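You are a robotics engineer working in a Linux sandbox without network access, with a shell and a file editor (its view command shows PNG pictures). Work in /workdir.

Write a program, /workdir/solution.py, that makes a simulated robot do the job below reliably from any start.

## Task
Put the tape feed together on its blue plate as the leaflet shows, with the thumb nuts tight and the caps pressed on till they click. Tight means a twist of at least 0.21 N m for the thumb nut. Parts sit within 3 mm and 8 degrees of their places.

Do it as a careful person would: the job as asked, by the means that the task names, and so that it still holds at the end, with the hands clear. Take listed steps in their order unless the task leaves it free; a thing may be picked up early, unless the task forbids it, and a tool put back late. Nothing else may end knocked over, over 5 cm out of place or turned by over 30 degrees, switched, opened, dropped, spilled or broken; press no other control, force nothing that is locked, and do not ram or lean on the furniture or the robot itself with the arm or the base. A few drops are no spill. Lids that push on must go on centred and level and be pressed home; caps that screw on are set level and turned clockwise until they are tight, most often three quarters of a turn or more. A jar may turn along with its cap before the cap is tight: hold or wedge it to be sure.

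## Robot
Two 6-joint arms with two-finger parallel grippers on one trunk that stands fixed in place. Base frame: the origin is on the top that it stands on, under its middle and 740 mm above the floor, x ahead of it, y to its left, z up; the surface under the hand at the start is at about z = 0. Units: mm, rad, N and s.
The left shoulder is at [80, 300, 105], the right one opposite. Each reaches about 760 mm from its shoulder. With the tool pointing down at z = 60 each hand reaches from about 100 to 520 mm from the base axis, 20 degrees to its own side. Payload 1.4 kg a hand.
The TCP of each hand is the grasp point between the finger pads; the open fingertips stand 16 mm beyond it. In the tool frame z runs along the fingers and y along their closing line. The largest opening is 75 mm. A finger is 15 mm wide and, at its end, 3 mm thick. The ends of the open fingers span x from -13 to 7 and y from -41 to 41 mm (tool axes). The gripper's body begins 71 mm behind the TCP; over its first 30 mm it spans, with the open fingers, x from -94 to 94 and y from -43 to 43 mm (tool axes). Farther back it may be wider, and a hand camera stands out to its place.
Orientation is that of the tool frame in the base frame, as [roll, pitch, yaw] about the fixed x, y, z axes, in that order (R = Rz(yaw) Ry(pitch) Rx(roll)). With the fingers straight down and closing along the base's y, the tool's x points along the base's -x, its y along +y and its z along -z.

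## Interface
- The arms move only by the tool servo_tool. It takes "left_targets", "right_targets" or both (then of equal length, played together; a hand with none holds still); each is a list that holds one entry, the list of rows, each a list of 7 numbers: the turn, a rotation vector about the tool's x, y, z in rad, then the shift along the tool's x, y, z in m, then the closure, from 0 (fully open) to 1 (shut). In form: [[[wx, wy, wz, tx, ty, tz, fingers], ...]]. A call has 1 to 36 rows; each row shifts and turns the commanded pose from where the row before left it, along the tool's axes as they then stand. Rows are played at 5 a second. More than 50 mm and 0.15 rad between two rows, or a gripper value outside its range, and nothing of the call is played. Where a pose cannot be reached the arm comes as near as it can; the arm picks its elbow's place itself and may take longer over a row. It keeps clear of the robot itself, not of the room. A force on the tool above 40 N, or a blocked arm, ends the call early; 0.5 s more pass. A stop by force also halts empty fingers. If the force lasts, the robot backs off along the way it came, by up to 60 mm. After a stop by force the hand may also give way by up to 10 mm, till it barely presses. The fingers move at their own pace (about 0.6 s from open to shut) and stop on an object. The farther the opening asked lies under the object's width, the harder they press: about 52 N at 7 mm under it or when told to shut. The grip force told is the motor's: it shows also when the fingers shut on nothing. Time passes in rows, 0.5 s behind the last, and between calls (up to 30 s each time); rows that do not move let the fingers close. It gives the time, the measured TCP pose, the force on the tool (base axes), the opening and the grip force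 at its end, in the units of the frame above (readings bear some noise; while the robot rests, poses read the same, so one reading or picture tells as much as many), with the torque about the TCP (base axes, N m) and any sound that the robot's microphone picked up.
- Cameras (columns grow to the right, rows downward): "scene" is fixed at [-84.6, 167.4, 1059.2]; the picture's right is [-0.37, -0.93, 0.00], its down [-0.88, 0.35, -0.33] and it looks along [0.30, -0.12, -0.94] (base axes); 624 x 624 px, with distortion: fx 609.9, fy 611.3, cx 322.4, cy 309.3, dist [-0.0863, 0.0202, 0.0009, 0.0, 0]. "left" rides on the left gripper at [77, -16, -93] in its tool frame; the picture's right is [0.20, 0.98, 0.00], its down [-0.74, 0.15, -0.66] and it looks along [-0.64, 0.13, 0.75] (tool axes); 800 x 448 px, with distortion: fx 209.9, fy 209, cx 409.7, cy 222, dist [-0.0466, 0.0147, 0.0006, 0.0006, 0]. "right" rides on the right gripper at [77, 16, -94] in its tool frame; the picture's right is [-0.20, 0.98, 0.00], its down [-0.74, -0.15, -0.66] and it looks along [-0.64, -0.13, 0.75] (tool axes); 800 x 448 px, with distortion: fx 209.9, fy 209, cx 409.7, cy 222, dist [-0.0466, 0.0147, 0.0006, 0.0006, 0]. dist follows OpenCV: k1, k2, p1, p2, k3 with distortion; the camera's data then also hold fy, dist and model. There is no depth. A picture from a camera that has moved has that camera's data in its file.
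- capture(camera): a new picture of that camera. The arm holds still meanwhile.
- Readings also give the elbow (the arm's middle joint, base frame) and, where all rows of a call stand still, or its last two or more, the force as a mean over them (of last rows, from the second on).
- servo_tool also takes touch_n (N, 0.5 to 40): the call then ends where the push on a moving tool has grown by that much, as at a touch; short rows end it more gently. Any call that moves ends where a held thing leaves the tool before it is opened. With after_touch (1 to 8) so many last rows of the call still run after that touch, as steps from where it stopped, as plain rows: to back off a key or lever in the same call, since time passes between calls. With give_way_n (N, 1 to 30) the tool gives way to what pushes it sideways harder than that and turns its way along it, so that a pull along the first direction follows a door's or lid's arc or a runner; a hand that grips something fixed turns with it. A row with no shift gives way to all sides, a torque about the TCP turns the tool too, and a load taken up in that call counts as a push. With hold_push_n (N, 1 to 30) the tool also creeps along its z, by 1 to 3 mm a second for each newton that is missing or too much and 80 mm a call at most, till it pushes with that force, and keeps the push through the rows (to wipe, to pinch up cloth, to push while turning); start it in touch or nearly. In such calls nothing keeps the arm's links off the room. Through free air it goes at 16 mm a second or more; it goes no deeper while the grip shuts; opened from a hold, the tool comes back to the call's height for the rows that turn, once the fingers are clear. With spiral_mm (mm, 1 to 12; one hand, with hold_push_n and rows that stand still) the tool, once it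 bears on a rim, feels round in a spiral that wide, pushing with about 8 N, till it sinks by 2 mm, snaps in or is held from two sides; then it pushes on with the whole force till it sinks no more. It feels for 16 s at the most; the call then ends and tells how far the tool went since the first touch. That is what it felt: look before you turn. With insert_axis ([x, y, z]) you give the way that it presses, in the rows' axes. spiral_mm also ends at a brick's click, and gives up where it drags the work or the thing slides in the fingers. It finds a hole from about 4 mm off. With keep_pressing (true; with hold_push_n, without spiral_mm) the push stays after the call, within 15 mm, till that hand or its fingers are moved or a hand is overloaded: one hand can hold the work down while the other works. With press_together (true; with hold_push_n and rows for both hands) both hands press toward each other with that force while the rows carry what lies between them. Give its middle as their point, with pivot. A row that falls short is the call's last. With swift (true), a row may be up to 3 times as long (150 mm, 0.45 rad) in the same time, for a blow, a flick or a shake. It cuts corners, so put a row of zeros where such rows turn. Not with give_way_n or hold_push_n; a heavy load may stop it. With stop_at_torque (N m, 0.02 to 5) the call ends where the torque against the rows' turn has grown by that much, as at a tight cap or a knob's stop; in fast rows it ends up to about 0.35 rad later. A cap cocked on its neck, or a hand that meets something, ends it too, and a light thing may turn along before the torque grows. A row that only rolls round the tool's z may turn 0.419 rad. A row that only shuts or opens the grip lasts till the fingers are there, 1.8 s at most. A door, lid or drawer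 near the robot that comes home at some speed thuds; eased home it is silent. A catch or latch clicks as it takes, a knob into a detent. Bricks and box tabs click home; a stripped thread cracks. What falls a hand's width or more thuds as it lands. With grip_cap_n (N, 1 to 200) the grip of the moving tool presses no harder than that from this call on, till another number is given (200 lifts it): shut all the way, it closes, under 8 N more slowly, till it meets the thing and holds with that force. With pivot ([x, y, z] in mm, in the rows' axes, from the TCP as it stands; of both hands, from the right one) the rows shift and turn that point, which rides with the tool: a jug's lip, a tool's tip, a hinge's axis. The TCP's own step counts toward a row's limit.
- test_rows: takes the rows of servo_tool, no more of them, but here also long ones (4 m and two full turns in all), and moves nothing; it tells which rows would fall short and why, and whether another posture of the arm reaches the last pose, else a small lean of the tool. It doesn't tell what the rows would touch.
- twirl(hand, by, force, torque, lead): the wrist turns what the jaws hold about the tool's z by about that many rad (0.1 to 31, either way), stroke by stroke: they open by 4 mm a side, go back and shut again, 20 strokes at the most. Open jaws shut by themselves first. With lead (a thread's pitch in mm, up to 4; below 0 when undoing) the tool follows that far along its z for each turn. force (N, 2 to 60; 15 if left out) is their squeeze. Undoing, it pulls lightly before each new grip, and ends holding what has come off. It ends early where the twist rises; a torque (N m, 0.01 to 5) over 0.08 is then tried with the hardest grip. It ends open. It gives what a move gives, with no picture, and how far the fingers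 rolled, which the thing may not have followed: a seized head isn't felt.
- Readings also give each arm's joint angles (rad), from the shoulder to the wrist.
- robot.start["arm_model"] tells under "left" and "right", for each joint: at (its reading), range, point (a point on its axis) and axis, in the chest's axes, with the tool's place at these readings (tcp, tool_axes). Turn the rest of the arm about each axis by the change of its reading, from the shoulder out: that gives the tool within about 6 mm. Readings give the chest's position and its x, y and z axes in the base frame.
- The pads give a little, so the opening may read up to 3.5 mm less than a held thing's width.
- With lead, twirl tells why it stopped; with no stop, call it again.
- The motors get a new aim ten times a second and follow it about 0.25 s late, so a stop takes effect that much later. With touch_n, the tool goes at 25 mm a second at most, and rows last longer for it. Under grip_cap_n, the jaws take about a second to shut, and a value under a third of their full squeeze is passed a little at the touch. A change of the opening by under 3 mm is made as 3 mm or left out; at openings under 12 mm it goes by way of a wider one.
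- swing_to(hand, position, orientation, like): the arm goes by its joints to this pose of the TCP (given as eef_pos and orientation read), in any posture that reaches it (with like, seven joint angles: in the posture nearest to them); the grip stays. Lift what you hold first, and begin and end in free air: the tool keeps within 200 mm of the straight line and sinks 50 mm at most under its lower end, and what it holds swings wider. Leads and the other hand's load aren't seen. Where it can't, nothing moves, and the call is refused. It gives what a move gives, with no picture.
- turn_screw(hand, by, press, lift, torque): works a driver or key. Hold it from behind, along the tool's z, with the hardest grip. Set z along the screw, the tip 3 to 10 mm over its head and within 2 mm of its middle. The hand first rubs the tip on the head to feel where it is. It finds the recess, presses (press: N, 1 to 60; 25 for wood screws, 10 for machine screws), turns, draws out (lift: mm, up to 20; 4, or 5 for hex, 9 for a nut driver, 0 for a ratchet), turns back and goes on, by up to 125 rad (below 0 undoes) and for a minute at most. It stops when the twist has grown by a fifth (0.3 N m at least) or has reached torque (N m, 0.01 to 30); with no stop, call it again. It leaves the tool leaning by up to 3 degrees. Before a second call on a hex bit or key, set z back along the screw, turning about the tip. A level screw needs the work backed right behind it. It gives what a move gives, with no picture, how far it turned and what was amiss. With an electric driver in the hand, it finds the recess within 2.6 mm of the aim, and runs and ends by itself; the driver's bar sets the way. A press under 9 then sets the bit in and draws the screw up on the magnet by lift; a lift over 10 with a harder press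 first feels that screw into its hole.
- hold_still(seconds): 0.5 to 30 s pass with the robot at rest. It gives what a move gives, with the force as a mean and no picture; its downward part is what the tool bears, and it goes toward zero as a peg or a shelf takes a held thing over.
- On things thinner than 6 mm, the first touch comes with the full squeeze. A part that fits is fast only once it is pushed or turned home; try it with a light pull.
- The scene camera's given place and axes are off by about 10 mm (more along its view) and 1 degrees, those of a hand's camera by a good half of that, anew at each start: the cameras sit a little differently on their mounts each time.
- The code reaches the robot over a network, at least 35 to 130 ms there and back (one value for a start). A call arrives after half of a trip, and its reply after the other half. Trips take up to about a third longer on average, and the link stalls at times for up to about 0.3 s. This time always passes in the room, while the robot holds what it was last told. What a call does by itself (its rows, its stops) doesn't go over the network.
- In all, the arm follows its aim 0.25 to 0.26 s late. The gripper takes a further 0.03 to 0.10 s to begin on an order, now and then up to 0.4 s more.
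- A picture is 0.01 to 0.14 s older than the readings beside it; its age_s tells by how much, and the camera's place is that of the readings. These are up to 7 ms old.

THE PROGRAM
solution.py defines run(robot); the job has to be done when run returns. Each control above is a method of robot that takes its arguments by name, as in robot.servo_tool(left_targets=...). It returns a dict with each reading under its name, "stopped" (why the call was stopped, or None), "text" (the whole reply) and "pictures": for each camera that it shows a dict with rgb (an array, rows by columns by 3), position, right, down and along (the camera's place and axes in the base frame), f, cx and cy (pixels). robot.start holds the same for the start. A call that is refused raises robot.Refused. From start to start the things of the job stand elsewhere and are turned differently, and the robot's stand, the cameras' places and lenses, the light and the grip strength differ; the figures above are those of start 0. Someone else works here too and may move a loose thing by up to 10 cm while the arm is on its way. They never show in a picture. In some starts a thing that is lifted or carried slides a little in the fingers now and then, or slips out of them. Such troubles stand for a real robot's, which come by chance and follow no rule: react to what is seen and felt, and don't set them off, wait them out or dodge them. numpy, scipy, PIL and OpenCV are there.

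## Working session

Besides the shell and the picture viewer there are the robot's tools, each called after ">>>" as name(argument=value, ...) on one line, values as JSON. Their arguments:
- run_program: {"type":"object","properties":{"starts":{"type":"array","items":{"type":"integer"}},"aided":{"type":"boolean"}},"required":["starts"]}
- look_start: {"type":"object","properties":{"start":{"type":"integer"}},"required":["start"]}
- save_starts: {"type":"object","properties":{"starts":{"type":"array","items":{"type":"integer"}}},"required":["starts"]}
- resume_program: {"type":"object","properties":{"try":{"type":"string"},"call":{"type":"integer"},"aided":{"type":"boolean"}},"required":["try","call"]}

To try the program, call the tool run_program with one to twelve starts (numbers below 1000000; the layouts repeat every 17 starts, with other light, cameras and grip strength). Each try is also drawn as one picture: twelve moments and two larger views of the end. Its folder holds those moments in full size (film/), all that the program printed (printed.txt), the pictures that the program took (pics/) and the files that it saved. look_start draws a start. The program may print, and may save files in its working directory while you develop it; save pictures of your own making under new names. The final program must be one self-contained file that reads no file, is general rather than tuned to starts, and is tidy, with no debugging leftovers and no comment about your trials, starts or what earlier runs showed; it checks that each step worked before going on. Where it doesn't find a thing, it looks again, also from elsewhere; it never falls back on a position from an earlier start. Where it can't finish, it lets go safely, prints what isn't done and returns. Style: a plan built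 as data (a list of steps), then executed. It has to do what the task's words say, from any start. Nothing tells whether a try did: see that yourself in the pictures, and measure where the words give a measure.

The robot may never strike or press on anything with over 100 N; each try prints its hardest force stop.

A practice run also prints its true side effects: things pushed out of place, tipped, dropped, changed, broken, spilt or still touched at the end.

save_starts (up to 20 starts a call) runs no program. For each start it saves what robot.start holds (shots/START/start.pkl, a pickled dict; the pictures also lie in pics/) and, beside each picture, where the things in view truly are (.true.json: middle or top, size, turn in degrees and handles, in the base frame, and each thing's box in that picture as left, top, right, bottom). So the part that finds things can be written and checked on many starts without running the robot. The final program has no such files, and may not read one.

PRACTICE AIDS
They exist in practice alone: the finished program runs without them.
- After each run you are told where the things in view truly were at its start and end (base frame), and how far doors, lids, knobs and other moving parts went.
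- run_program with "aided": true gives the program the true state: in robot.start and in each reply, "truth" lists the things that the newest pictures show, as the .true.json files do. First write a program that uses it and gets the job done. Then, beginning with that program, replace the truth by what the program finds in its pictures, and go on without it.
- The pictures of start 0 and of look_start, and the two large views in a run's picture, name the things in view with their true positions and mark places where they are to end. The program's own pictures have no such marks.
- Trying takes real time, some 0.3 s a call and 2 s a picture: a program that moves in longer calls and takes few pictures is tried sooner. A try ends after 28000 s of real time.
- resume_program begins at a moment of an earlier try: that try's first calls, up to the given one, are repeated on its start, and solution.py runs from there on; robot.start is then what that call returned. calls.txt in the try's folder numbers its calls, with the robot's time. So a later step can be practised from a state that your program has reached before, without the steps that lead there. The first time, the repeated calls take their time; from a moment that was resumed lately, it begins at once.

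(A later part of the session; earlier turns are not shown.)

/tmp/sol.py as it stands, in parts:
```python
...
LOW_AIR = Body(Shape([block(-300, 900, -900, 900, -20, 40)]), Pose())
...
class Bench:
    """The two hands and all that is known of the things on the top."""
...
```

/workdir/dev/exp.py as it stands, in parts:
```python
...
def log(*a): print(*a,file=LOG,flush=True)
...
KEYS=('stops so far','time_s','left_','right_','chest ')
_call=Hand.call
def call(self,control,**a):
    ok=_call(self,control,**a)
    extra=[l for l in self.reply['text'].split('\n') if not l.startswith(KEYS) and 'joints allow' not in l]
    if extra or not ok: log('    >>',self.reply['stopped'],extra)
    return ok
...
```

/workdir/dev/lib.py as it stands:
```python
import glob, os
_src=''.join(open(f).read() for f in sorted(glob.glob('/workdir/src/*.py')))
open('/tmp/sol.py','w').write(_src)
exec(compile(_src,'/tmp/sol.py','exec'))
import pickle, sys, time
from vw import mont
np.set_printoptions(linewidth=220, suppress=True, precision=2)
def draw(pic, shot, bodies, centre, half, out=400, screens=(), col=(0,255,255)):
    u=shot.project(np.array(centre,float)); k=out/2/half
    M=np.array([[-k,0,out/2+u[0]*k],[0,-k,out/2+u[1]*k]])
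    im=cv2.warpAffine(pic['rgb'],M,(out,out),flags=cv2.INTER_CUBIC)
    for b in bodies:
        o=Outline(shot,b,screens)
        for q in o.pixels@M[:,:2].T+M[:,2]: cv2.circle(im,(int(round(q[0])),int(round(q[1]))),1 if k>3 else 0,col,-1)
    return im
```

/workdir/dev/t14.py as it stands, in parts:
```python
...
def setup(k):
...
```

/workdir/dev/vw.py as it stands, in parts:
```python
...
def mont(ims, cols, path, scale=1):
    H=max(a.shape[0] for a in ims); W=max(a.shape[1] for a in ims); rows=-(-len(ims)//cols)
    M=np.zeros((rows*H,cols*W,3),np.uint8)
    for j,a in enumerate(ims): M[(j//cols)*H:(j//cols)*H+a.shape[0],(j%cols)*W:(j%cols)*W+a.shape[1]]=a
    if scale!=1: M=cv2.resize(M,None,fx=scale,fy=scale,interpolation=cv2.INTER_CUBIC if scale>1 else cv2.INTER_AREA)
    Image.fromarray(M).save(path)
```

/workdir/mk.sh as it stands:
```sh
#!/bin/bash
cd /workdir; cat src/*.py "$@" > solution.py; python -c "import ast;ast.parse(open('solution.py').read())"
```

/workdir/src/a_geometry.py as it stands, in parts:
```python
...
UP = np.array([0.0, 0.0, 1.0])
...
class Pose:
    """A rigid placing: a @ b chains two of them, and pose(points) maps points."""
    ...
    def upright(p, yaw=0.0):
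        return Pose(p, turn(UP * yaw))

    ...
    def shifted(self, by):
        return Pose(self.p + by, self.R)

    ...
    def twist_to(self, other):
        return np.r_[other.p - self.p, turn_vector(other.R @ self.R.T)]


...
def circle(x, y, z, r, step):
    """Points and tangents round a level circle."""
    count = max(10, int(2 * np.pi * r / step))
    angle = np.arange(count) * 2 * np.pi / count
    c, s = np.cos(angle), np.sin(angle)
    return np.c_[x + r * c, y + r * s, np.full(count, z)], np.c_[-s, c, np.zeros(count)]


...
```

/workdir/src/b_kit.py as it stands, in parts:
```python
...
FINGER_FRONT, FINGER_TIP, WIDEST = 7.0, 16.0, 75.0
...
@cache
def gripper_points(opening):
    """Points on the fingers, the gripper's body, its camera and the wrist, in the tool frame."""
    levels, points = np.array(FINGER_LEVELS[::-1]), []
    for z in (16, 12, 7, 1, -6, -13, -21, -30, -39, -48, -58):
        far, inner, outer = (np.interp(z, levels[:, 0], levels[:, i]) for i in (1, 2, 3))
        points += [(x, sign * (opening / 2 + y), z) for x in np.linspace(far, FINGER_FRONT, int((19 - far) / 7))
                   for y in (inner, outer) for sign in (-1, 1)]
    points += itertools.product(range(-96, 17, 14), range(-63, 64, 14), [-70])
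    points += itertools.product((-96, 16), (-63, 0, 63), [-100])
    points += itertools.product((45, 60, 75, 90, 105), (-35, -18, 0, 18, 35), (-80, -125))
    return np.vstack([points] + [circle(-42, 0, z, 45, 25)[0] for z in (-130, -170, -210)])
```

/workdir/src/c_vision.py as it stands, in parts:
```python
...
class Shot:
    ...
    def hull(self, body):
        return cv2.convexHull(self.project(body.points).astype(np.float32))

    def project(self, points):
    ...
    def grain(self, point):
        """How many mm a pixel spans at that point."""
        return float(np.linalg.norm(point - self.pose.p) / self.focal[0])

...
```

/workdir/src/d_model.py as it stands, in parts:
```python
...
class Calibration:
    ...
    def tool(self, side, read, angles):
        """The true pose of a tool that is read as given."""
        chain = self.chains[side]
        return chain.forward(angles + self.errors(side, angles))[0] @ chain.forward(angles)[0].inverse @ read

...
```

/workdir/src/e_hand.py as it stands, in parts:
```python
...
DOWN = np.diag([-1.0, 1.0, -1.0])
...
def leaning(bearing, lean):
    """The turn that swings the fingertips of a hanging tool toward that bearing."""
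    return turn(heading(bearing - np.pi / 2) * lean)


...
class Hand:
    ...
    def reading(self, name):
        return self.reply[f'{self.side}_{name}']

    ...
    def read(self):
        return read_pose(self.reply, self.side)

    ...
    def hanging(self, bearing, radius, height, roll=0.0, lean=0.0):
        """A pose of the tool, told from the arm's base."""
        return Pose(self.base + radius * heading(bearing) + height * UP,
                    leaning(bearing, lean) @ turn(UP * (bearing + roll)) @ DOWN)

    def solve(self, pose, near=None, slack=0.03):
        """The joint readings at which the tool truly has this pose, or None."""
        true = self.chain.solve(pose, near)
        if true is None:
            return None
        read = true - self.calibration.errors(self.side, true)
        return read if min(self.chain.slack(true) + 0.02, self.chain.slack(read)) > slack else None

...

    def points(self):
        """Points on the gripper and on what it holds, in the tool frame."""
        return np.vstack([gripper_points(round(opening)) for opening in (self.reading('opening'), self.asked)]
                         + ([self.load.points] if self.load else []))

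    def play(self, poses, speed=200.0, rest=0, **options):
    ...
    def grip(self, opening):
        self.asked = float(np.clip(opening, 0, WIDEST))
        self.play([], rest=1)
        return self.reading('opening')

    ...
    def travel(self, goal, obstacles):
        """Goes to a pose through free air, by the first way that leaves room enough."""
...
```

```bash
            name, self.load = self.load.shape.name, None
            raise Mishap(f'the {name} slipped out of the fingers')
        return not cut

    def step_to(self, pose, **options):
        """Moves the command by as much as the tool lacks to this pose, so that the arm's lag is made up for."""
        return self.play([self.command.nudged(self.as_read(self.pose).twist_to(self.as_read(pose)))], **options)

    def settle(self, pose, within=1.0, tries=4):
        """Steps toward a pose in free air till the tool is that near it."""
        for _ in range(tries):
            miss = self.pose.twist_to(pose)
            if np.linalg.norm(miss[:3]) < within and np.linalg.norm(miss[3:]) < 0.015 * within:
                return
            if not self.step_to(pose, speed=60):
                raise Mishap('the hand was stopped')

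    def rise(self, by):
        """Goes straight up by that much, or as far as the joints allow."""
        poses = (self.pose.shifted(UP * up) for up in np.arange(by, 2, -4))
        pose = next((pose for pose in poses if self.solve(pose, slack=0.015) is not None), None)
        if pose:
            self.step_to(pose, speed=100)

    def grip(self, opening):
        self.asked = float(np.clip(opening, 0, WIDEST))
        self.play([], rest=1)
        return self.reading('opening')

    def lifted(self, pose, height):
        """Joint readings for a pose taken up to that height, leaning outward as far as the wrist needs it."""
        bearing, spot = self.chain.bearing(pose.p), np.r_[pose.p[:2], max(pose.p[2], height)]
        options = (self.solve(Pose(spot, leaning(bearing, lean) @ pose.R), slack=0.06) for lean in np.arange(0, 0.7, 0.08))
        return next((angles for angles in options if angles is not None), None)

    def routes(self, goal):
        """Ways to a pose, from the lowest up, as joint readings."""
        end = self.solve(goal, slack=0.01)
        if end is None:
            raise Mishap('a pose is out of reach')
        for radius, height in itertools.product((None, 280), (0, 80, 115, 145, 180)):
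            stops = [self.lifted(pose, height) for pose in (self.pose, goal) if pose.p[2] < height or radius]
            if radius:
                stops[1:1] = [self.lifted(self.hanging(self.chain.bearing(pose.p), radius, 130), height)
                              for pose in (self.pose, goal)]
            if all(stop is not None for stop in stops):
                stops = [self.angles, *stops, end]
                yield np.vstack([np.linspace(a, b, int(np.abs(b - a).max() / 0.09) + 2)[1:] for a, b in zip(stops, stops[1:])])

    def travel(self, goal, obstacles):
        """Goes to a pose through free air, by the first way that leaves room enough."""
        points, ways = self.points(), []
        needed = min(14, *(clearance(pose(points), obstacles) - 2 for pose in (self.pose, goal)))
        for route in self.routes(goal):
            swept = [self.chain.forward(angles + self.calibration.errors(self.side, angles))[0](points) for angles in route]
            ways.append((clearance(np.vstack(swept), obstacles), route))
            if ways[-1][0] >= needed:
                break
        room, route = max(ways, key=lambda way: way[0])
        if room < min(needed, 4):
            raise Mishap('there is no free way for the hand')
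        if not self.play([self.chain.forward(angles)[0] for angles in route]):
            raise Mishap('the hand was stopped on its way')

    def look(self):
        picture = self.robot.capture(camera=self.side)['pictures'][self.side]
        return Shot(picture, self.pose @ self.calibration.mount(self.side))

    def screens(self):
        """What of the hand's own hides things from its camera."""
        held = [Body(self.load.shape, self.pose @ self.load.pose)] if self.load else []
        return [Body(fingers(self.reading('opening')), self.pose)] + held

    def check_load(self, shot):
        """Finds how the held part sits between the fingers. A soft part's size tells nothing of its distance."""
        kind, tool = self.load.shape, self.pose
        axes = np.kron(np.eye(2), tool.R)
        prior = axes @ stiffness([4, 1, 0.05 if kind.soft else 3], [0.015, 0.04, 0.03]) @ axes.T
        for reach in (6, 20, 45):
            fit = best_fit(shot, Body(kind, tool @ self.load.pose), prior, self.screens()[:1], reach)
            if fit.support > 0.7:
                self.load.pose = tool.inverse @ fit.pose
                return
        raise Mishap(f'the {kind.name} does not sit in the fingers as it should')


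E
cat > src/f_bench.py <<'E'
# ---------------------------------------------------------------- what is where

# Views of the plate from which an arm is calibrated: distance short of its middle, height, roll and lean.
PLATE_VIEWS = ((70, 135, 0, 0.25), (50, 125, 0.7, 0.2), (150, 130, 0, 0), (50, 125, -0.7, 0.2), (190, 200, 0, 0.55),
               (0, 115, -1.3, 0.2), (-20, 120, 0, 0.4), (0, 115, 1.3, 0.2))
# Views from which a hand looks for a part: bearing and roll toward its own side, and distance from its base.
SEARCH_VIEWS = ((-1.0, 0, 230), (-0.6, 0, 370), (0, 0, 370), (0.5, 0, 330), (0.2, 0, 220), (-0.5, 0, 220),
                (-0.6, 1.8, 210), (0.7, -1.8, 210))
TRUNK = Body(Shape([Drum(60, 0, 25), Drum(45, 25, 600)]), Pose())
SHOULDER = Shape([Drum(55, 0, 330)])
LOW_AIR = Body(Shape([block(-300, 900, -900, 900, -20, 40)]), Pose())
SURE = 0.7


class Bench:
    """The two hands and all that is known of the things on the top."""

    def __init__(self, robot):
        self.robot, self.scene, self.scene_pose = robot, None, None
        self.calibration = Calibration(robot.start, self.spot_plate())
        self.hands = [Hand(robot, side, self.calibration) for side in SIDES]
        self.fixtures = [TRUNK] + [Body(SHOULDER, Pose(hand.base)) for hand in self.hands]
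        self.loose, self.seated, self.out, self.spurned = [], [], list(self.hands), []

    def spot_plate(self):
        """The plate's rough pose, by the first camera that shows it; its posts tell which way round it lies."""
        for picture in (self.robot.start['pictures'][camera] for camera in ('scene', *SIDES)):
            shot = Shot(picture, camera_pose(picture))
            rough = find_plate(shot)
            if rough:
                plates = [Body(PLATE, rough @ Pose.upright((0, 0, 0), yaw)) for yaw in (0, np.pi)]
                return max(plates, key=lambda plate: best_fit(shot, plate, camera_doubt(shot, plate, 15, 0.03)).support).pose
        raise Mishap('the blue plate is not in sight')

    def assembly(self):
        """The plate and the parts that are on it."""
        plate = self.calibration.plate
        return [Body(PLATE, plate)] + [Body(part.shape, plate @ part.pose) for part in self.seated]

    def obstacles(self, but=None):
        return self.fixtures + self.assembly() + [part for part in self.loose if part is not but]

    def park(self, keep=None):
        """Swings the arms out to their sides."""
        for hand in [hand for hand in self.out if hand is not keep]:
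            hand.travel(hand.hanging(1.25 * hand.outward, 270, 175, lean=0.3), self.obstacles() + [LOW_AIR])
            self.out.remove(hand)

    def send(self, hand, goal):
        """Takes a hand to a pose, with the other one out of its way."""
        self.park(keep=hand)
        self.out = [hand]
        hand.travel(goal, self.obstacles() + [LOW_AIR])

    def get_ready(self):
        """Calibrates both arms and the scene camera on the plate, and takes stock of the top."""
        for hand in self.hands:
            self.calibrate(hand)
        self.park()
        first, picture = self.robot.start['pictures']['scene'], self.robot.capture(camera='scene')['pictures']['scene']
        shot, plate = Shot(picture, camera_pose(picture)), self.assembly()[0]
        seen = best_fit(shot, plate, camera_doubt(shot, plate, 12, 0.017), (), 12, self.calibration.first_plate).pose
        self.scene_pose = plate.pose @ seen.inverse @ shot.pose
        self.scene = Shot(picture, self.scene_pose)
        self.fixtures += find_leaflet(self.scene, plate.pose)
        self.take_in(Shot(first, self.scene_pose))
        self.take_in(self.scene)

    def calibrate(self, hand):
        count = 0
        for short, height, roll, lean in PLATE_VIEWS:
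            middle = self.calibration.plate.p
            poses = (hand.hanging(hand.chain.bearing(middle), radius, height, roll, lean)
                     for radius in np.arange(flat_gap(middle, hand.base) - short, 150, -15))
            pose = next((pose for pose in poses if hand.solve(pose, slack=0.08) is not None), None)
            if pose is None:
                continue
            self.send(hand, pose)
            shot = hand.look()
            if count < 4:
                self.fit_fingers(hand, shot, first=count == 0)
            count += self.fit_plate(hand, shot, rough=count < 3) is not None
        if count < 4:
            raise Mishap(f'the {hand.side} hand could not make out the plate')

    def fit_fingers(self, hand, shot, first):
        """Finds how the camera sits on the gripper."""
        shot.pose = self.calibration.mount(hand.side)
        fit = fit_body(shot, Body(fingers(hand.reading('opening')), Pose()), stiffness(5, 0.01), (),
                       (25, 12, 5) if first else (5,),
                       select=lambda p: (p[:, 0] > -47) & (p[:, 2] > -53) & ((p[:, 0] < 6.9) | (np.abs(p[:, 1]) > 39.5)))
        if fit.colour > 0.7:
            self.calibration.add(hand.side, fit, shot.pose)
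        shot.pose = hand.pose @ self.calibration.mount(hand.side)

    def fit_plate(self, hand, shot, rough=False):
        """The plate's pose as this view has it, or None. The view adds to the calibration."""
        plate, *parts = self.assembly()
        screens = hand.screens() + parts + self.loose
        if rough:
            prior, patch = camera_doubt(shot, plate, 25, 0.06), find_plate(shot)
            starts = [plate.pose] + ([Pose(patch.p, plate.pose.R)] if patch else [])
            fits = [best_fit(shot, plate, prior, screens, 40, start) for start in starts]
            fits = [best_fit(shot, plate, prior, screens, 12, fit.pose) for fit in fits]
            fit = max(fits, key=lambda fit: fit.support)
        else:
            fit = best_fit(shot, plate, camera_doubt(shot, plate, 2.5, 0.01), screens)
        if fit.support < 0.6:
            return None
        in_view = shot.pose.inverse @ fit.pose
        self.calibration.add(hand.side, fit, shot.pose, (hand.read, hand.angles))
        shot.pose = hand.pose @ self.calibration.mount(hand.side)
        return shot.pose @ in_view

    def take_in(self, shot, screens=(), grain=3.0, expected=()):
        """Brings the list of loose parts up to date with a picture, and gives those that it shows."""
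        screens = [*screens, *self.assembly(), *self.fixtures[3:]]
        found = find_parts(shot, screens, grain, expected)
        self.loose = [part for part in self.loose if part not in expected and not self.is_gone(shot, part, screens, grain)]
        for part in found:
            earlier = [other for other in self.loose if flat_gap(other.pose.p, part.pose.p) < 20]
            if all(part.score / part.grain > 0.9 * other.score / other.grain for other in earlier):
                self.loose = [other for other in self.loose if other not in earlier] + [part]
        return found

    @staticmethod
    def is_gone(shot, part, screens, grain):
        """Whether the picture shows the bare top where the part should be."""
        if shot.grain(part.middle) > grain or any(screen.cuts(shot.pose.p, part.middle[None], 3)[0] for screen in screens):
            return False
        return shot.from_above('top', part.points[None]).mean() > 0.95

    def sightings(self, kind, score=SURE):
        return [part for part in self.loose if part.shape is kind and part.score > score]

    def search(self, kind):
        """Looks for a kind of part from above, then with each hand's camera, till one is found."""
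        self.park()
        self.scene = Shot(self.robot.capture(camera='scene')['pictures']['scene'], self.scene_pose)
        self.take_in(self.scene)
        for hand, (bearing, roll, radius) in itertools.product(self.hands[::-1], SEARCH_VIEWS):
            if self.sightings(kind):
                return
            pose = hand.hanging(bearing * hand.outward, radius, 140, roll * hand.outward, 0.2)
            if hand.solve(pose) is not None and clearance(pose(hand.points()), self.obstacles()) > 10:
                hand.asked = WIDEST
                self.send(hand, pose)
                self.take_in(hand.look(), hand.screens(), 2.2)

    def free_spots(self, kind):
        """Places on the bare top with room for a part and the fingers round it."""
        ring = np.vstack([circle(0, 0, 0, r, 6)[0] for r in np.linspace(8, kind.bounds[1][0] + 16, 4)])
        spots = [np.array([x, y, 0.0]) for x in range(140, 500, 25) for y in range(-450, 451, 25)]
        return [spot for spot in spots if self.scene.from_above('top', (spot + ring)[None]).mean() > 0.97
                and clearance(spot + ring + 3 * UP, self.obstacles()) > 8]


E
cat > src/g_plan.py <<'E'
# ---------------------------------------------------------------- choosing a grasp

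LEANS = (0.0, 0.12, 0.24, 0.36, 0.48, 0.6)
DETOUR = 3.0


@dataclass(eq=False)
class Hold:
    """A hand with a grip on a kind of part, and the tool's pose in that part's frame."""
    hand: Hand
    kind: Kind
    grip: Grip
    tool: Pose

    @property
    def lean(self):
        return np.pi - self.tool.tilt

    @property
    def wide(self):
        """The opening with which the fingers come down round a loose part."""
        return min(self.grip.width + 24, WIDEST)

    @property
    def narrow(self):
        """The opening with which they leave a part."""
        return min(self.grip.width + 12, WIDEST)

    @property
    def hover(self):
        """How far above the grip the fingertips are clear of all loose parts."""
        return 54 - self.grip.tips

    @property
    def shut(self):
        return self.grip.width - (3.5 if self.kind.soft else 9)


def holds(hands, kind):
    """All the ways to hold a part, with the tool leaning about its closing line."""
    for hand, grip, lean in itertools.product(hands, kind.grips, LEANS):
        R = turn(UP * grip.yaw) @ leaning(0, lean) @ DOWN
        yield Hold(hand, kind, grip, Pose(UP * (grip.tips + FINGER_FRONT * np.sin(lean)) - R @ (0.5, 0, FINGER_TIP), R))


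@dataclass
class Stance:
    """A part's pose, turned as suits the hand that takes or leaves it there, and how awkward that is."""
    cost: float = np.inf
    pose: Pose = None


def stance_cost(bench, hold, pose, rise, opening, but=None):
    """How awkward it is to bring the hand straight down by the rise, to the part at this pose."""
    hand, tool = hold.hand, pose @ hold.tool
    top = hand.solve(tool.shifted(UP * rise))
    bottom = None if top is None else hand.solve(tool, top)
    if bottom is None:
        return np.inf
    points = tool(gripper_points(round(opening)))
    room = clearance(np.vstack([points + UP * up for up in np.linspace(0, rise, 4)]), bench.obstacles(but),
                     floor=pose.p[2] + hold.grip.tips)
    slack = min(hand.chain.slack(top), hand.chain.slack(bottom))
    failures = sum(other is hand and np.linalg.norm(tool.twist_to(failed) / np.repeat([25, 0.4], 3)) < 1
                   for other, failed in bench.spurned)
    return 15 * max(0.12 - slack, 0) + 0.03 * max(14 - room, 0) ** 2 + 2 * failures if room > 2.5 else np.inf


def best_stance(bench, hold, spot, rise, opening, but=None):
    ahead, best = hold.hand.chain.bearing(spot.p) - hold.tool.yaw, Stance()
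    rolls = np.arange(-7, 8) * 0.27 if hold.kind.round else wrap(spot.yaw + np.array([0, np.pi]) - ahead)
    for roll in sorted(rolls, key=abs):
        cost, pose = 0.5 * abs(roll) + 1.5 * hold.lean, Pose.upright(spot.p, ahead + roll)
        if cost > best.cost:
            break
        best = min(best, Stance(cost + stance_cost(bench, hold, pose, rise, opening, but), pose), key=lambda s: s.cost)
    return best


def at_loose_part(bench, hold, part):
    return best_stance(bench, hold, part.pose, hold.hover, hold.wide, but=part)


def at_free_spot(bench, hold, spot):
    return best_stance(bench, hold, spot, hold.hover, hold.wide)


def at_post(bench, hold, step):
    """Where the part is to end. A nut needs room to be turned, too."""
    stance = best_stance(bench, hold, bench.calibration.plate @ step.place, step.entry - step.seat + 16, hold.narrow)
    if step.kind is NUT and stance.pose:
        low, high = stroke_range(bench, hold, stance.pose)
        stance.cost += max(3.6 - (high - low), 0) ** 2
    return stance


def stroke_range(bench, hold, pose):
    """How far each way the hand can turn round a nut that sits at this pose."""
    points, obstacles, ends = gripper_points(round(hold.grip.width + 18)), bench.obstacles(), []

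    def is_free(angle):
        tool = Pose.upright(pose.p, pose.yaw + angle) @ hold.tool
        return (all(hold.hand.solve(tool.shifted(UP * up), slack=0.06) is not None for up in (0, 10))
                and clearance(tool(points), obstacles, floor=pose.p[2] + hold.grip.tips) > 4)

    for way in (-1, 1):
        ends.append(way * 0.2 * sum(1 for _ in itertools.takewhile(is_free, way * 0.2 * np.arange(1, 20))))
    return ends


@dataclass
class Move:
    """A loose part, how to take it, and where to leave it: on its post, or on the top to be taken anew."""
    cost: float
    part: Part
    hold: Hold
    source: Pose
    target: Pose
    final: bool


def plan_move(bench, step, parts):
    """The easiest way to bring one of these parts nearer to its post, or None."""
    gives = {hold: at_post(bench, hold, step) for hold in holds(bench.hands, step.kind)}
    takes = [(at_loose_part(bench, hold, part), hold, part) for part in parts for hold in gives]
    moves = [Move(take.cost + gives[hold].cost + 0.3 * (hold.hand not in bench.out) + 2 * (1 - part.score),
                  part, hold, take.pose, gives[hold].pose, True) for take, hold, part in takes]
    take, first, part = min(takes, key=lambda entry: entry[0].cost)
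    second = min(gives, key=lambda hold: gives[hold].cost)
    detour = take.cost + gives[second].cost + DETOUR
    if detour + 1 < min(move.cost for move in moves):
        spot = plan_spot(bench, first, second)
        moves.append(Move(detour + spot.cost, part, first, take.pose, spot.pose, False))
    return min((move for move in moves if move.cost < np.inf), key=lambda move: move.cost, default=None)


def plan_spot(bench, first, second):
    """A place on the top where a part can be left from one hold and taken with another."""
    spots = sorted(bench.free_spots(first.kind),
                   key=lambda spot: sum(abs(flat_gap(spot, hold.hand.base) - 300) for hold in (first, second)))
    best = Stance()
    for count, spot in enumerate(spots[:40]):
        for yaw in [0] if first.kind.round else np.arange(6) * np.pi / 6:
            leave, take = (at_free_spot(bench, hold, Pose.upright(spot, yaw)) for hold in (first, second))
            if leave.cost + take.cost < best.cost:
                best = Stance(leave.cost + take.cost, leave.pose)
        if count >= 5 and best.cost < 3:
            break
    return best


E
cat > src/h_steps.py <<'E'
# ---------------------------------------------------------------- taking and leaving parts

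def pick_up(bench, move):
    """Takes a loose part, once a look from close by has shown it where the hand can get at it."""
    hold, hand, kind = move.hold, move.hold.hand, move.hold.kind

    def facing(part):
        yaw = move.source.yaw + (0 if kind.round else wrap(part.pose.yaw - move.source.yaw, np.pi))
        return Pose.upright(part.pose.p, yaw)

    hand.asked = hold.wide
    bench.send(hand, (move.source @ hold.tool).shifted(UP * hold.hover))
    bench.take_in(hand.look(), hand.screens(), 1.5, [move.part])
    part = next((part for part in bench.sightings(kind, 0) if flat_gap(part.pose.p, move.source.p) < 20), None)
    if part is None or stance_cost(bench, hold, facing(part), hold.hover - 10, hold.wide, part) == np.inf:
        raise Mishap(f'the {kind.name} is not where it was seen before')
    goal = facing(part) @ hold.tool
    hand.settle(goal.shifted(UP * (kind.height + 8 - hold.grip.tips)), 2.0)
    if not hand.step_to(goal.shifted(UP * 4), speed=60) or hand.pose.p[2] > goal.p[2] + 11:
        raise Mishap(f'the fingers met something on their way down to the {kind.name}')
    hand.settle(goal, 1.5, 3)
    seen = match_part(hand.look(), part, hand.screens(), 8)
    bench.loose.remove(part)
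    if seen.score < 0.15 or flat_gap(seen.pose.p, part.pose.p) > 8:
        raise Mishap(f'the {kind.name} is not between the fingers')
    if flat_gap((facing(seen) @ hold.tool).p, hand.pose.p) > 2.5:
        hand.settle(facing(seen) @ hold.tool, 1.5, 3)
    take_hold(hold, facing(seen))
    hand.rise(hold.hover)
    hand.check_load(hand.look())


def take_hold(hold, pose):
    """Shuts the fingers on the part at that pose."""
    hand = hold.hand
    opening = hand.grip(hold.shut)
    if not -3.4 < opening - hold.grip.width < 2.5 or hand.reading('gripper_force') < 3:
        raise Mishap(f'the fingers did not shut on the {hold.kind.name} as they should')
    held = hand.pose.inverse @ pose
    hand.load = Body(hold.kind, Pose(held.p * (1, 0, 1), held.R))


def lower(hand, pose, top):
    """Lowers the held part to a pose, step by step. Gives how far above it the part was stopped.

    The steps are short down to the height top above that pose, where the part may meet something.
    """
    def height():
        return (pose.inverse @ hand.pose @ hand.load.pose).p[2]

    lack = 0
    while lack < 6 and height() > 1:
        before = height()
        stride = min(6 if before > top - 5 else 10, before + 2)
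        if not hand.step_to(pose @ Pose(UP * (before - stride)) @ hand.load.pose.inverse, speed=25):
            break
        lack = max(0, lack + stride - (before - height()) - 0.5)
    return height()


def let_go(hold, rise):
    hold.hand.load = None
    hold.hand.grip(hold.narrow)
    hold.hand.rise(rise)


def set_down(bench, hold, pose):
    """Leaves the held part on the top."""
    hand = hold.hand
    bench.send(hand, pose.shifted(UP * hold.hover) @ hand.load.pose.inverse)
    hand.settle(pose.shifted(UP * 12) @ hand.load.pose.inverse, 2.5)
    if lower(hand, pose, 12) > 5:
        hand.rise(hold.hover)
        raise Mishap(f'something lies where the {hold.kind.name} was to be set down')
    bench.loose.append(Part(hold.kind, hand.pose @ hand.load.pose, 1.0, 3.0))
    let_go(hold, hold.hover)


def recover(bench, hold):
    """After a mishap: leaves a part that is still held on the top, and takes the hand up clear of the work."""
    hand = hold.hand
    bench.spurned.append((hand, hand.pose))
    if not hand.load:
        hand.grip(max(hand.asked, hold.narrow))
    lowest = hand.pose(hand.points())[:, 2].min()
    over_plate = clearance(hand.pose.p[None] * (1, 1, 0), bench.assembly()[:1]) < 10
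    hand.rise((88 if over_plate else 54) - lowest)
    if hand.load:
        held = Hold(hand, hold.kind, hold.grip, hand.load.pose.inverse)
        spot = plan_spot(bench, held, held).pose
        if spot is None:
            raise Mishap(f'there is no room to set the {hold.kind.name} down')
        set_down(bench, held, spot)


# ---------------------------------------------------------------- putting parts on their posts

# Where the part is aimed at each try, in the tool's x and y from where the camera puts the post.
PROBES = ((0, 0), (0, 0), (1.3, 0), (-1.3, 0), (0, 1.2), (0, -1.2), (2.5, 0), (-2.5, 0), (0, 0), (0, 0))
PITCH, TIGHT = 1.25, 0.45


def thread_on(bench, step, hold, pose):
    """Brings the held part over its post and lowers it; where it catches, it is lifted and aimed anew.

    Gives the pose at which the part is home, as last seen.
    """
    hand, top = hold.hand, step.entry - step.seat
    place = bench.calibration.plate.inverse @ pose
    bench.send(hand, pose.shifted(UP * (top + 15)) @ hand.load.pose.inverse)
    for probe in PROBES:
        hand.step_to(pose.shifted(UP * (top + 7)) @ hand.load.pose.inverse, speed=40)
        shot = hand.look()
        hand.check_load(shot)
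        pose = (bench.fit_plate(hand, shot) or bench.calibration.plate) @ place
        aim = pose.shifted(hand.pose.R[:, :2] @ probe * (1, 1, 0))
        for count, above in enumerate((4, 2.5, 2, 2, 2, 2, 2, 2)):
            goal = aim @ Pose(UP * (top + above)) @ hand.load.pose.inverse
            hand.step_to(goal, speed=30)
            if count and flat_gap(hand.pose.p, goal.p) < 0.7:
                break
        short = lower(hand, aim @ Pose(UP * step.loose), top - step.loose)
        if short < 3:
            return pose
        top = short + step.loose
        hand.step_to(aim @ Pose(UP * (top + 3)) @ hand.load.pose.inverse, speed=30)
    raise Mishap(f'the {step.kind.name} does not go on')


def leave_loose(bench, hold, pose):
    """Such a part needs no more than to lie in its place."""


def press_home(bench, hold, pose):
    """Presses the cap down till it clicks: from the grip first, then with the shut fingertips on its top."""
    hand = hold.hand

    def press(tool, force):
        for _ in range(10):
            if 'snap' in hand.heard or hand.reading('force')[2] > force:
                break
            if not hand.step_to(Pose(np.r_[tool.p[:2], hand.pose.p[2] - 3], tool.R), speed=15):
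                break
        return 'snap' in hand.heard

    if press(pose @ hand.load.pose.inverse, 20):
        return
    let_go(hold, CAP.height + 6)
    tool = (pose @ hold.tool).shifted(UP * (CAP.height + 5 - hold.grip.tips))
    hand.settle(tool.shifted(UP * 3), 2.0)
    hand.grip(0)
    hand.settle(tool)
    if not press(tool, 30):
        raise Mishap('the cap did not click')


def screw_down(bench, hold, pose):
    """Turns the nut clockwise, stroke by stroke, till it is tight."""
    hand = hold.hand
    low, high = stroke_range(bench, hold, pose)
    height, hand.load = (pose.inverse @ hand.pose @ hand.load.pose).p[2], None

    def tool(angle, sink=0.0):
        return pose @ Pose.upright(UP * (height - sink), angle) @ hold.tool

    def angle_now():
        return (low + high) / 2 + wrap(hand.pose.yaw - hold.tool.yaw - pose.yaw - (low + high) / 2)

    def sweep(end, sink, stride, **options):
        start = angle_now()
        shares = np.linspace(0, 1, int(abs(end - start) / stride) + 2)[1:]
        return hand.play([hand.as_read(tool(start + share * (end - start), share * sink)) for share in shares], **options)

    turned = 0.0
    while turned < 75:
        start = angle_now()
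        free = sweep(low, 2.0, 0.13, stop_at_torque=0.25)
        if not free and 'torque' not in str(hand.reply['stopped']):
            raise Mishap('the hand lost its hold on the thumb nut')
        if not free and angle_now() > low + 0.3 and tighten(hand, pose):
            return
        turned += max(start - angle_now(), 1.0)
        height = max(0.0, height - PITCH * (start - angle_now()) / (2 * np.pi))
        hand.grip(hold.grip.width + 18)
        if not sweep(high, 0, 0.26, swift=True):
            raise Mishap('the hand was stopped beside the thumb nut')
        hand.settle(tool(high), 2.0, 3)
        take_hold(hold, pose)
        hand.load = None
    raise Mishap('the thumb nut does not get tight')


def tighten(hand, pose):
    """Twists the nut on in small steps. Tells whether the twist rose to well over what counts as tight."""
    for _ in range(10):
        if not hand.play([pose @ Pose.upright((0, 0, 0), -0.03) @ pose.inverse @ hand.command], rest=2):
            return False
        if hand.reading('wrist_torque')[2] > TIGHT:
            return True
    return False


def height_on_post(bench, step, hand, pose):
    """How far above its place a look shows the part on its post, or None."""
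    shot, place = hand.look(), bench.calibration.plate.inverse @ pose
    bench.seated.append(Body(step.kind, place))
    plate = bench.fit_plate(hand, shot) or bench.calibration.plate
    bench.seated.pop()
    screens, prior = hand.screens() + bench.assembly(), stiffness([0.5, 0.5, 8], 0.015)
    for up in np.arange(0, step.entry - step.seat, 6):
        fit = best_fit(shot, Body(step.kind, plate @ place.shifted(UP * up)), prior, screens)
        miss = ((plate @ place).inverse @ fit.pose).p
        if fit.support > 0.65 and fit.colour > 0.2 and fit.share > 0.25 and np.hypot(*miss[:2]) < 3:
            return miss[2]
    return None


def inspect(bench, step, hold, pose):
    """Looks for the part on its post, and from both sides too if it is not seen there. Gives its height, or None."""
    hand, rise = hold.hand, step.entry - step.seat + 16
    for roll in (0, 0.7, -0.7):
        view = (pose @ Pose.upright(UP * rise, roll)) @ hold.tool
        if np.linalg.norm(hand.pose.twist_to(view) / np.repeat([20, 0.3], 3)) > 1:
            if hand.solve(view) is None:
                continue
            bench.send(hand, view)
        height = height_on_post(bench, step, hand, pose)
        if height is not None:
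            return height
    return None


def take_on_post(bench, step, hold, pose, height):
    """Takes hold of a part that sits on its post but is not home, and lowers it."""
    hand, part = hold.hand, pose.shifted(UP * height)
    hand.asked = hold.wide
    bench.send(hand, pose.shifted(UP * (step.entry - step.seat + 16)) @ hold.tool)
    hand.settle(part.shifted(UP * (step.kind.height + 6 - hold.grip.tips)) @ hold.tool, 2.0)
    hand.settle(part @ hold.tool, 1.5)
    take_hold(hold, part)
    if lower(hand, pose @ Pose(UP * step.loose), height) > 3:
        raise Mishap(f'the {step.kind.name} sticks on its post')


E
cat > src/i_run.py <<'E'
# ---------------------------------------------------------------- the plan

@dataclass(frozen=True)
class Step:
    """A part goes on a post of the plate.

    seat is the height of its foot when it is home, entry that of the post's tip, and loose how far above its seat
    it comes to rest before it is fastened.
    """
    kind: Kind
    where: str
    at: tuple
    seat: float
    entry: float
    fasten: callable = leave_loose
    loose: float = 0.0

    @property
    def place(self):
        return Pose((*self.at, self.seat))

    def __str__(self):
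        return f'{self.kind.name} on the {self.where}'


PLAN = [
    Step(BUSH, 'far axle', FAR_AXLE, 12, 70.4),
    Step(BUSH, 'near axle', NEAR_AXLE, 12, 70.4),
    Step(WASHER, 'spindle', SPINDLE, 12, 74.9),
    Step(PLATTER, 'spindle', SPINDLE, 20, 74.9),
    Step(PINCH_ROLLER, 'far axle', FAR_AXLE, 22, 70.4),
    Step(DRIVE_ROLLER, 'near axle', NEAR_AXLE, 22, 70.4),
    Step(GUIDE_ROLLER, 'far guide post', FAR_GUIDE, 20, 53.5),
    Step(GUIDE_ROLLER, 'near guide post', NEAR_GUIDE, 20, 53.5),
    Step(REEL, 'platter', SPINDLE, 23, 74.9),
    Step(BRIDGE, 'axles', tuple(np.mean([NEAR_AXLE, FAR_AXLE], axis=0)), 44.4, 70.4),
    Step(KEEPER, 'spindle', SPINDLE, 43, 74.9),
    Step(TAPE_GUIDE, 'pins', tuple(np.mean(PINS, axis=0)), 12, 27),
    Step(CAP, 'far guide post', FAR_GUIDE, 45, 53.5, press_home, 2.5),
    Step(CAP, 'near guide post', NEAR_GUIDE, 45, 53.5, press_home, 2.5),
    Step(NUT, 'spindle', SPINDLE, 58.7, 74.9, screw_down, 7.5),
    Step(NUT, 'far axle', FAR_AXLE, 54.6, 70.4, screw_down, 7.5),
    Step(NUT, 'near axle', NEAR_AXLE, 54.6, 70.4, screw_down, 7.5),
]


def next_move(bench, step):
    """The next move for a step; a part that is not in sight or in reach is looked for."""
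    for score in (SURE, SURE, 0):
        parts = bench.sightings(step.kind, score)
        move = plan_move(bench, step, parts) if parts else None
        if move:
            return move
        if score:
            bench.search(step.kind)
    raise Mishap(f'no {step.kind.name} was found within reach')


def fetch(bench, step):
    """Gets the step's part into a hand that can put it on. Gives the move."""
    for _ in range(10):
        move = next_move(bench, step)
        try:
            pick_up(bench, move)
            if move.final:
                return move
            set_down(bench, move.hold, move.target)
        except Mishap as mishap:
            print(f'{step}: {mishap}')
            recover(bench, move.hold)
    raise Mishap(f'the {step.kind.name} could not be picked up')


def carry_out(bench, step):
    """Does a step, and again or from where it got to, till a look shows the part fastened in its place."""
    height = None
    for _ in range(5):
        fastened = False
        if height is None:
            move = fetch(bench, step)
            hold, pose = move.hold, move.target
        hold.hand.heard = ''
        try:
            if height is None:
                pose = thread_on(bench, step, hold, pose)
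            else:
                take_on_post(bench, step, hold, pose, height)
            step.fasten(bench, hold, pose)
            fastened = True
            let_go(hold, step.entry - step.seat + 14)
        except Mishap as mishap:
            print(f'{step}: {mishap}')
            recover(bench, hold)
        height = inspect(bench, step, hold, pose)
        if height is not None and abs(height) < 2.2 and (fastened or step.fasten is leave_loose):
            bench.seated.append(Body(step.kind, step.place))
            return
    raise Mishap(f'the {step.kind.name} is not home')


def withdraw(bench):
    """Leaves the hands empty and clear of the work."""
    for hand in bench.out:
        if hand.load:
            height = hand.pose(hand.load.points)[:, 2].min()
            lower(hand, (hand.pose @ hand.load.pose).shifted(-UP * height), height)
            hand.load = None
            hand.grip(hand.reading('opening') + 12)
        hand.rise(88 - hand.pose(hand.points())[:, 2].min())
    bench.park()


def run(robot):
    bench, left = None, list(PLAN)
    try:
        bench = Bench(robot)
        bench.get_ready()
        while left:
            carry_out(bench, left[0])
            left.pop(0)
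        print('The tape feed is put together.')
    except (Mishap, robot.Refused) as trouble:
        print(f'Stopped: {trouble}. Not done: ' + '; '.join(map(str, left)) + '.')
    try:
        if bench:
            withdraw(bench)
    except (Mishap, robot.Refused) as trouble:
        print(f'The hands could not be taken clear: {trouble}.')
E
cat > dev/t14.py <<'E'
import sys,json,glob; sys.path.insert(0,'dev')
from lib import *
KN={'brake washer':WASHER,'reel platter':PLATTER,'small tape reel':REEL,'keeper disc':KEEPER,'roller bush':BUSH,'roller bridge':BRIDGE,'thumb nut':NUT,'post cap':CAP,'drive roller':DRIVE_ROLLER,'pinch roller':PINCH_ROLLER,'guide roller':GUIDE_ROLLER,'tape guide':TAPE_GUIDE}
def setup(k):
    class R: start=pickle.load(open(f'shots/{k}/start.pkl','rb'))
    b=Bench(R); p=R.start['pictures']['scene']; sc=Shot(p,camera_pose(p))
    T={}
    for f in glob.glob(f'shots/{k}/pics/*.true.json'):
        for t in json.load(open(f))['things']:
            if t['name'] in KN: T[(t['name'],tuple(t['centre']))]=t
    F=find_parts(sc,b.assembly()); pr=[]
    for t in T.values():
        m=[f for f in F if flat_gap(f.pose.p,t['centre'])<80 and f.shape is KN[t['name']]]
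        if len(m)==1: pr.append((sc.project(m[0].middle),np.array(t['centre'])))
    from scipy.optimize import least_squares
    c0=sc.pose
    def res(x):
        sc.pose=c0.nudged(x); return np.r_[np.concatenate([sc.project(b)-a for a,b in pr]),x[:3]/30,x[3:]/0.05]
    r=least_squares(res,np.zeros(6),loss='soft_l1',x_scale=[10,10,10,.01,.01,.01]); res(r.x)
    yaw=b.calibration.plate.yaw
    b.calibration.first_plate=find_plate(sc); b.scene=sc; b.scene_pose=sc.pose
    L=find_leaflet(sc,b.calibration.plate); b.fixtures+=L
    b.loose=[Part(KN[t['name']],Pose.upright([*t['centre'][:2],0],np.radians(t['yaw']+90)),1,1) for t in T.values()]
    b.loose+=[f for f in find_parts(sc,b.assembly()+L) if f.shape is CAP and all(flat_gap(f.pose.p,o.pose.p)>20 for o in b.loose)]
    print(k,'yaw %.2f'%yaw,b.calibration.plate.p,'leaflet',L and L[0].shape.solids[0].corners[0,[0,2],:2].ravel(),len(b.loose),end=' ')
    return b
if __name__=='__main__':
  for k in map(int,sys.argv[1:]) if sys.argv[1:] else range(17):
    b=setup(k); t0=time.time(); out=[]
    for step in PLAN:
        for n in range(3):
            parts=b.sightings(step.kind); m=plan_move(b,step,parts) if parts else None
            if m is None: out.append('%s %s'%('NOPLAN' if parts else 'unseen',step.kind.name)+str([p.pose.p[:2].round().tolist() for p in parts])); break
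            b.loose.remove(m.part); b.out=[m.hold.hand]
            if m.cost>2.5 or not m.final: out.append('%s%s %s c%.1f l%.2f g%d'%('' if m.final else 'RELAY ',step.kind.name,m.hold.hand.side[0],m.cost,m.hold.lean,m.hold.grip.width))
            if m.final: break
            b.loose.append(Part(step.kind,m.target,1,1))
        b.seated.append(Body(step.kind,step.place))
    print('%.0fs'%(time.time()-t0),'; '.join(out),flush=True)
E
export OMP_NUM_THREADS=1; (python dev/t14.py 0 1 2 3 4 5 6 7 8 > /tmp/a.txt 2>&1 & python dev/t14.py 9 10 11 12 13 14 15 16 > /tmp/b.txt 2>&1; wait); cat /tmp/a.txt /tmp/b.txt
```

```text
0 yaw -0.00 [364.  15.   0.] leaflet [ 185. -215.  385.  224.] 17 12s 
1 yaw -0.00 [364.  76.   0.] leaflet [ 185. -224.  385.  218.] 17 11s NOPLAN platter[[175.0, 294.0]]
2 yaw -0.00 [361.03 -70.75   0.  ] leaflet [ 182. -158.  382.   92.] 18 12s NOPLAN tape guide[[164.0, -244.0]]
3 yaw -0.02 [364.  21.   0.] leaflet [ 185. -218.  385.  221.] 17 11s 
4 yaw -0.01 [314. -28.   0.] leaflet [ 191. -323.  391.   50.] 17 12s thumb nut r c3.1 l0.60 g27; thumb nut l c3.0 l0.60 g27
5 yaw 0.01 [364.  20.   0.] leaflet [ 173. -215.  373.  224.] 17 10s bridge r c3.1 l0.12 g26; tape guide r c3.9 l0.60 g56
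6 yaw -0.00 [364. -29.   0.] leaflet [ 188. -206.  388.  233.] 16 10s pinch roller r c2.5 l0.60 g51; unseen cap[]
7 yaw -0.00 [363.  74.   0.] leaflet [ 185. -215.  385.  227.] 17 10s 
8 yaw -0.02 [363.  20.   0.] leaflet [188.  13. 388. 140.] 17 10s 
9 yaw -0.00 [364.  25.   0.] leaflet [ 182. -233.  382.  203.] 17 11s drive roller l c2.7 l0.60 g51; tape guide r c2.6 l0.36 g56
10 yaw -0.00 [364.  26.   0.] leaflet [ 188. -185.  388.  170.] 17 10s NOPLAN tape guide[[637.0, -195.0]]
11 yaw -0.00 [364. -80.   0.] leaflet [ 176. -200.  376.  236.] 17 13s NOPLAN tape guide[[602.0, -351.0]]
12 yaw -0.00 [314.  21.   0.] leaflet [ 170. -191.  370.  245.] 17 12s bridge l c3.8 l0.12 g26; tape guide r c2.8 l0.36 g56; NOPLAN thumb nut[[140.0, 306.0]]
13 yaw -0.00 [364.  20.   0.] leaflet [ 191. -242.  391.  197.] 17 10s tape guide r c2.7 l0.36 g56
14 yaw -0.00 [ 364. -185.    0.] leaflet [ 185. -215.  385.  221.] 17 12s unseen cap[]
15 yaw -0.01 [364.  20.   0.] leaflet [ 185. -215.  385.  221.] 18 10s tape guide r c2.6 l0.36 g56
16 yaw -0.00 [365. -86.   0.] leaflet [ 182. -227.  382.    5.] 16 10s bush r c3.5 l0.12 g24; unseen tape guide[]
```

```bash
cd /workdir; cat > dev/t15.py <<'E'
import sys; sys.path.insert(0,'dev')
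from t14 import *
ims=[]
for k,side in ((2,1),(0,1),(4,1),(12,1),(10,0),(2,0),(2,3),(2,2)):
    b=setup(k); sc=b.scene; rgb=b.robot.start['pictures']['scene']['rgb']
    h=b.hands[side%2]; T=h.read
    c=T([-30,0,-70]) if side<2 else h.base+[0,0,90]
    u=sc.project(c); half=130/sc.grain(c); kk=225/half
    M=np.array([[kk,0,225-u[0]*kk],[0,kk,225-u[1]*kk]])
    im=cv2.warpAffine(rgb,M,(450,450),flags=cv2.INTER_CUBIC); im=(255*(im/255.)**0.55).astype(np.uint8)
    P=T(gripper_points(75)) if side<2 else np.vstack([circle(*h.base[:2],z,55,8)[0] for z in (0,70,140)])
    for q in sc.project(P)@M[:,:2].T+M[:,2]: cv2.circle(im,(int(q[0]),int(q[1])),1,(255,0,0),-1)
    ims.append(im)
mont(ims,4,'v/a.png')
E
python dev/t15.py >/dev/null
```

```text
(no output)
```

View /workdir/v/a.png

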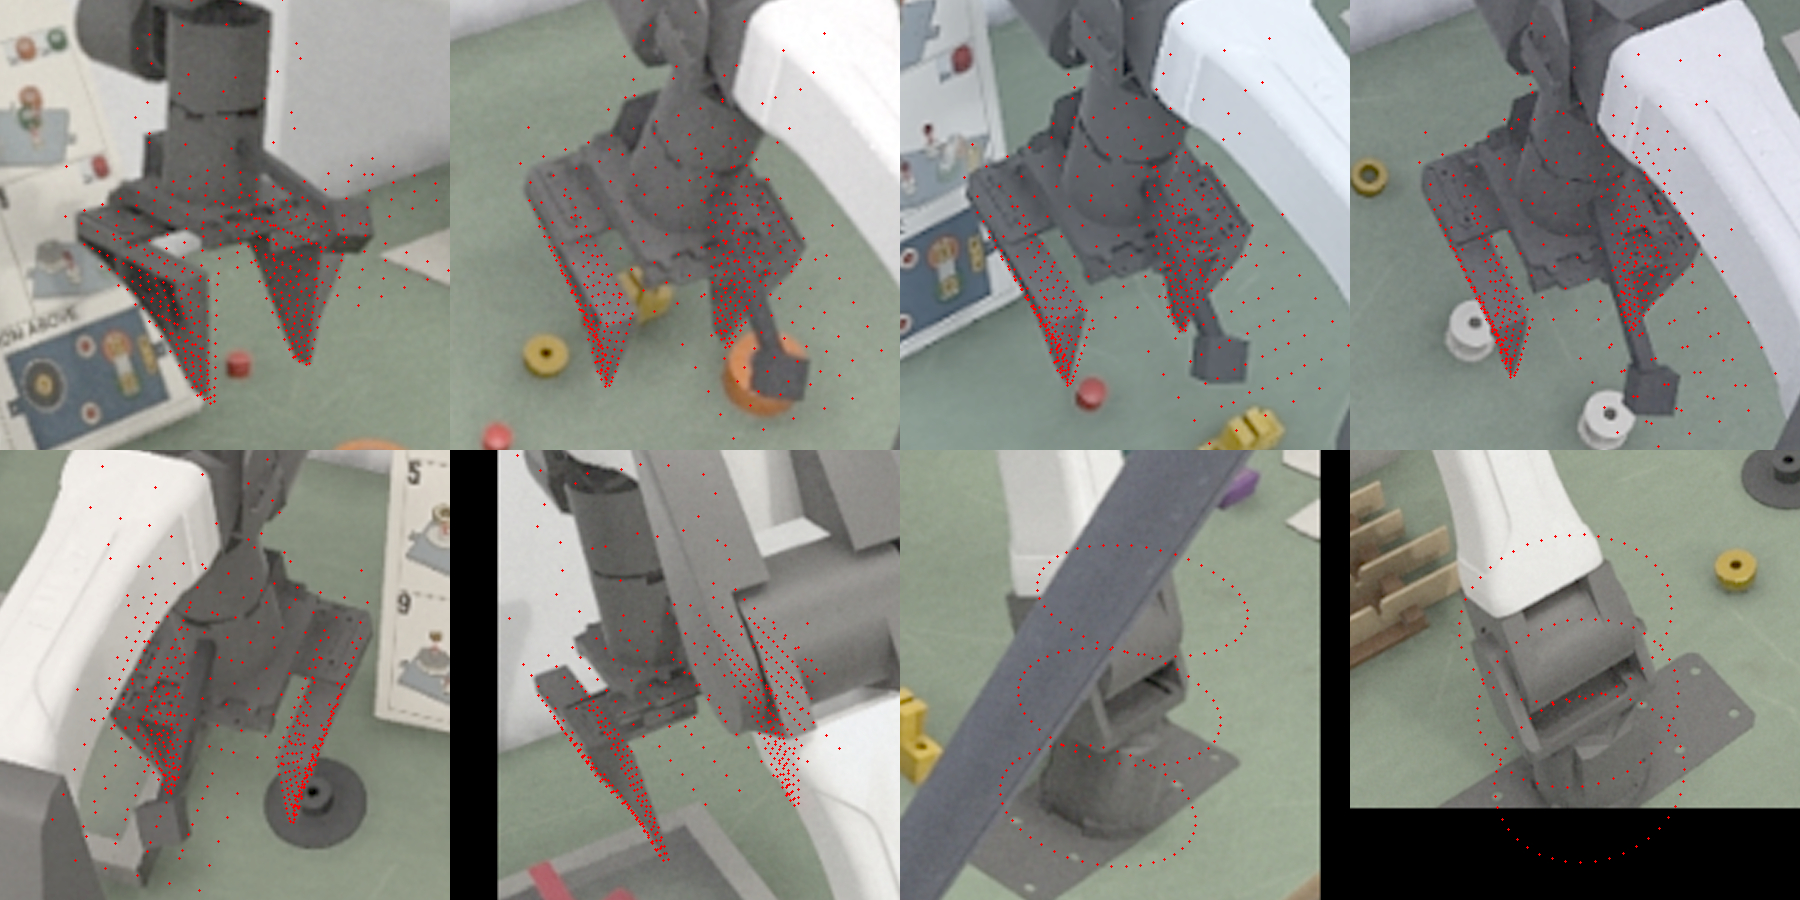

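```bash
cd /workdir; python - <<'E'
p='src/b_kit.py'; s=open(p).read()
a=s.index('    points += itertools.product(range(-96')
s=s[:a]+'''    half = max(44, opening / 2 + 26)
    points += itertools.product(range(-96, 17, 14), np.linspace(-half, half, 9), [-70])
    points += itertools.product((-96, -40, 16), (-half, 0, half), [-85])
    points += itertools.product((66, 81, 96), np.array([0, 16, 32]) * -outward, (-82, -100, -116))
    points += [(x, -12 * outward, -95) for x in (25, 38, 52)]
    return np.vstack([points] + [circle(-42, 0, z, 34, 20)[0] for z in (-105, -135, -170, -210)])


'''
s=s.replace("def gripper_points(opening):","def gripper_points(opening, outward):")
s=s.replace('''"""Points on the fingers, the gripper's body, its camera and the wrist, in the tool frame."""''','''"""Points on the fingers, body, camera and wrist of the left (outward 1) or right gripper, in the tool frame."""''')
open(p,'w').write(s)
p='src/e_hand.py'; s=open(p).read()
s=s.replace('''    def points(self):
        """Points on the gripper and on what it holds, in the tool frame."""
        return np.vstack([gripper_points(round(opening)) for opening in (self.reading('opening'), self.asked)]
                         + ([self.load.points] if self.load else []))
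''','''    def hull(self, opening):
        return gripper_points(round(opening), self.outward)

    def points(self):
        """Points on the gripper and on what it holds, in the tool frame."""
        return np.vstack([self.hull(self.reading('opening')), self.load.points if self.load else self.hull(self.asked)])
''')
open(p,'w').write(s)
p='src/g_plan.py'; s=open(p).read()
s=s.replace("tool(gripper_points(round(opening)))","tool(hand.hull(opening))").replace("gripper_points(round(hold.grip.width + 18))","hold.hand.hull(hold.grip.width + 18)")
s=s.replace("LEANS = (0.0, 0.12, 0.24, 0.36, 0.48, 0.6)","LEANS = (0.0, 0.12, 0.24, 0.36, 0.48, 0.6, -0.2, -0.4)")
s=s.replace("(grip.tips + FINGER_FRONT * np.sin(lean))","(grip.tips + FINGER_FRONT * abs(np.sin(lean)))")
open(p,'w').write(s)
E
cat > dev/e3.py <<'E'
def experiment(robot):
    b=Bench(robot); h=b.hands[0]
    h.asked=52; h.travel(h.hanging(0,230,110),[LOW_AIR]); R=[]
    for r in (80,115):
      for roll in (0,0.55,1.1,1.6,-0.55,-1.1,-1.6):
        for lean in (0,-0.2,-0.4):
            T=Pose.upright(h.base+[r,0,0],roll)@Pose(UP*20,leaning(0,lean)@DOWN)
            if h.solve(T) is None: log(r,roll,lean,'noIK'); continue
            rows=[]; c=h.command
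            for P in (Pose(h.base+[220,0,70],T.R),T.shifted(UP*50),T):
                tw=c.twist_to(P); rows.append([*(tw[3:]@c.R),*(tw[:3]@c.R/1000),0.3]); c=P
            t=robot.test_rows(left_targets=[np.array(rows).tolist()])['text']
            pts=np.vstack([T(h.hull(52))+UP*u for u in (0,25,50)]); rad=np.hypot(*(pts-h.base)[:,:2].T)
            log(r,roll,lean,'rad',[int(rad[(pts[:,2]>a)&(pts[:,2]<z)].min()) for a,z in ((0,65),(65,150),(150,300))],h.solve(T)[1:4],' | '.join(l for l in t.split('\n') if not l.startswith(KEYS))[:260])
E
./mk.sh dev/exp.py dev/e3.py; sed -i 's/def call(self,control,\*\*a):/def call(self,**a):/; s/_call(self,control,\*\*a)/_call(self,**a)/' dev/exp.py;  ./mk.sh dev/exp.py dev/e3.py
```

```text
(no output)
```

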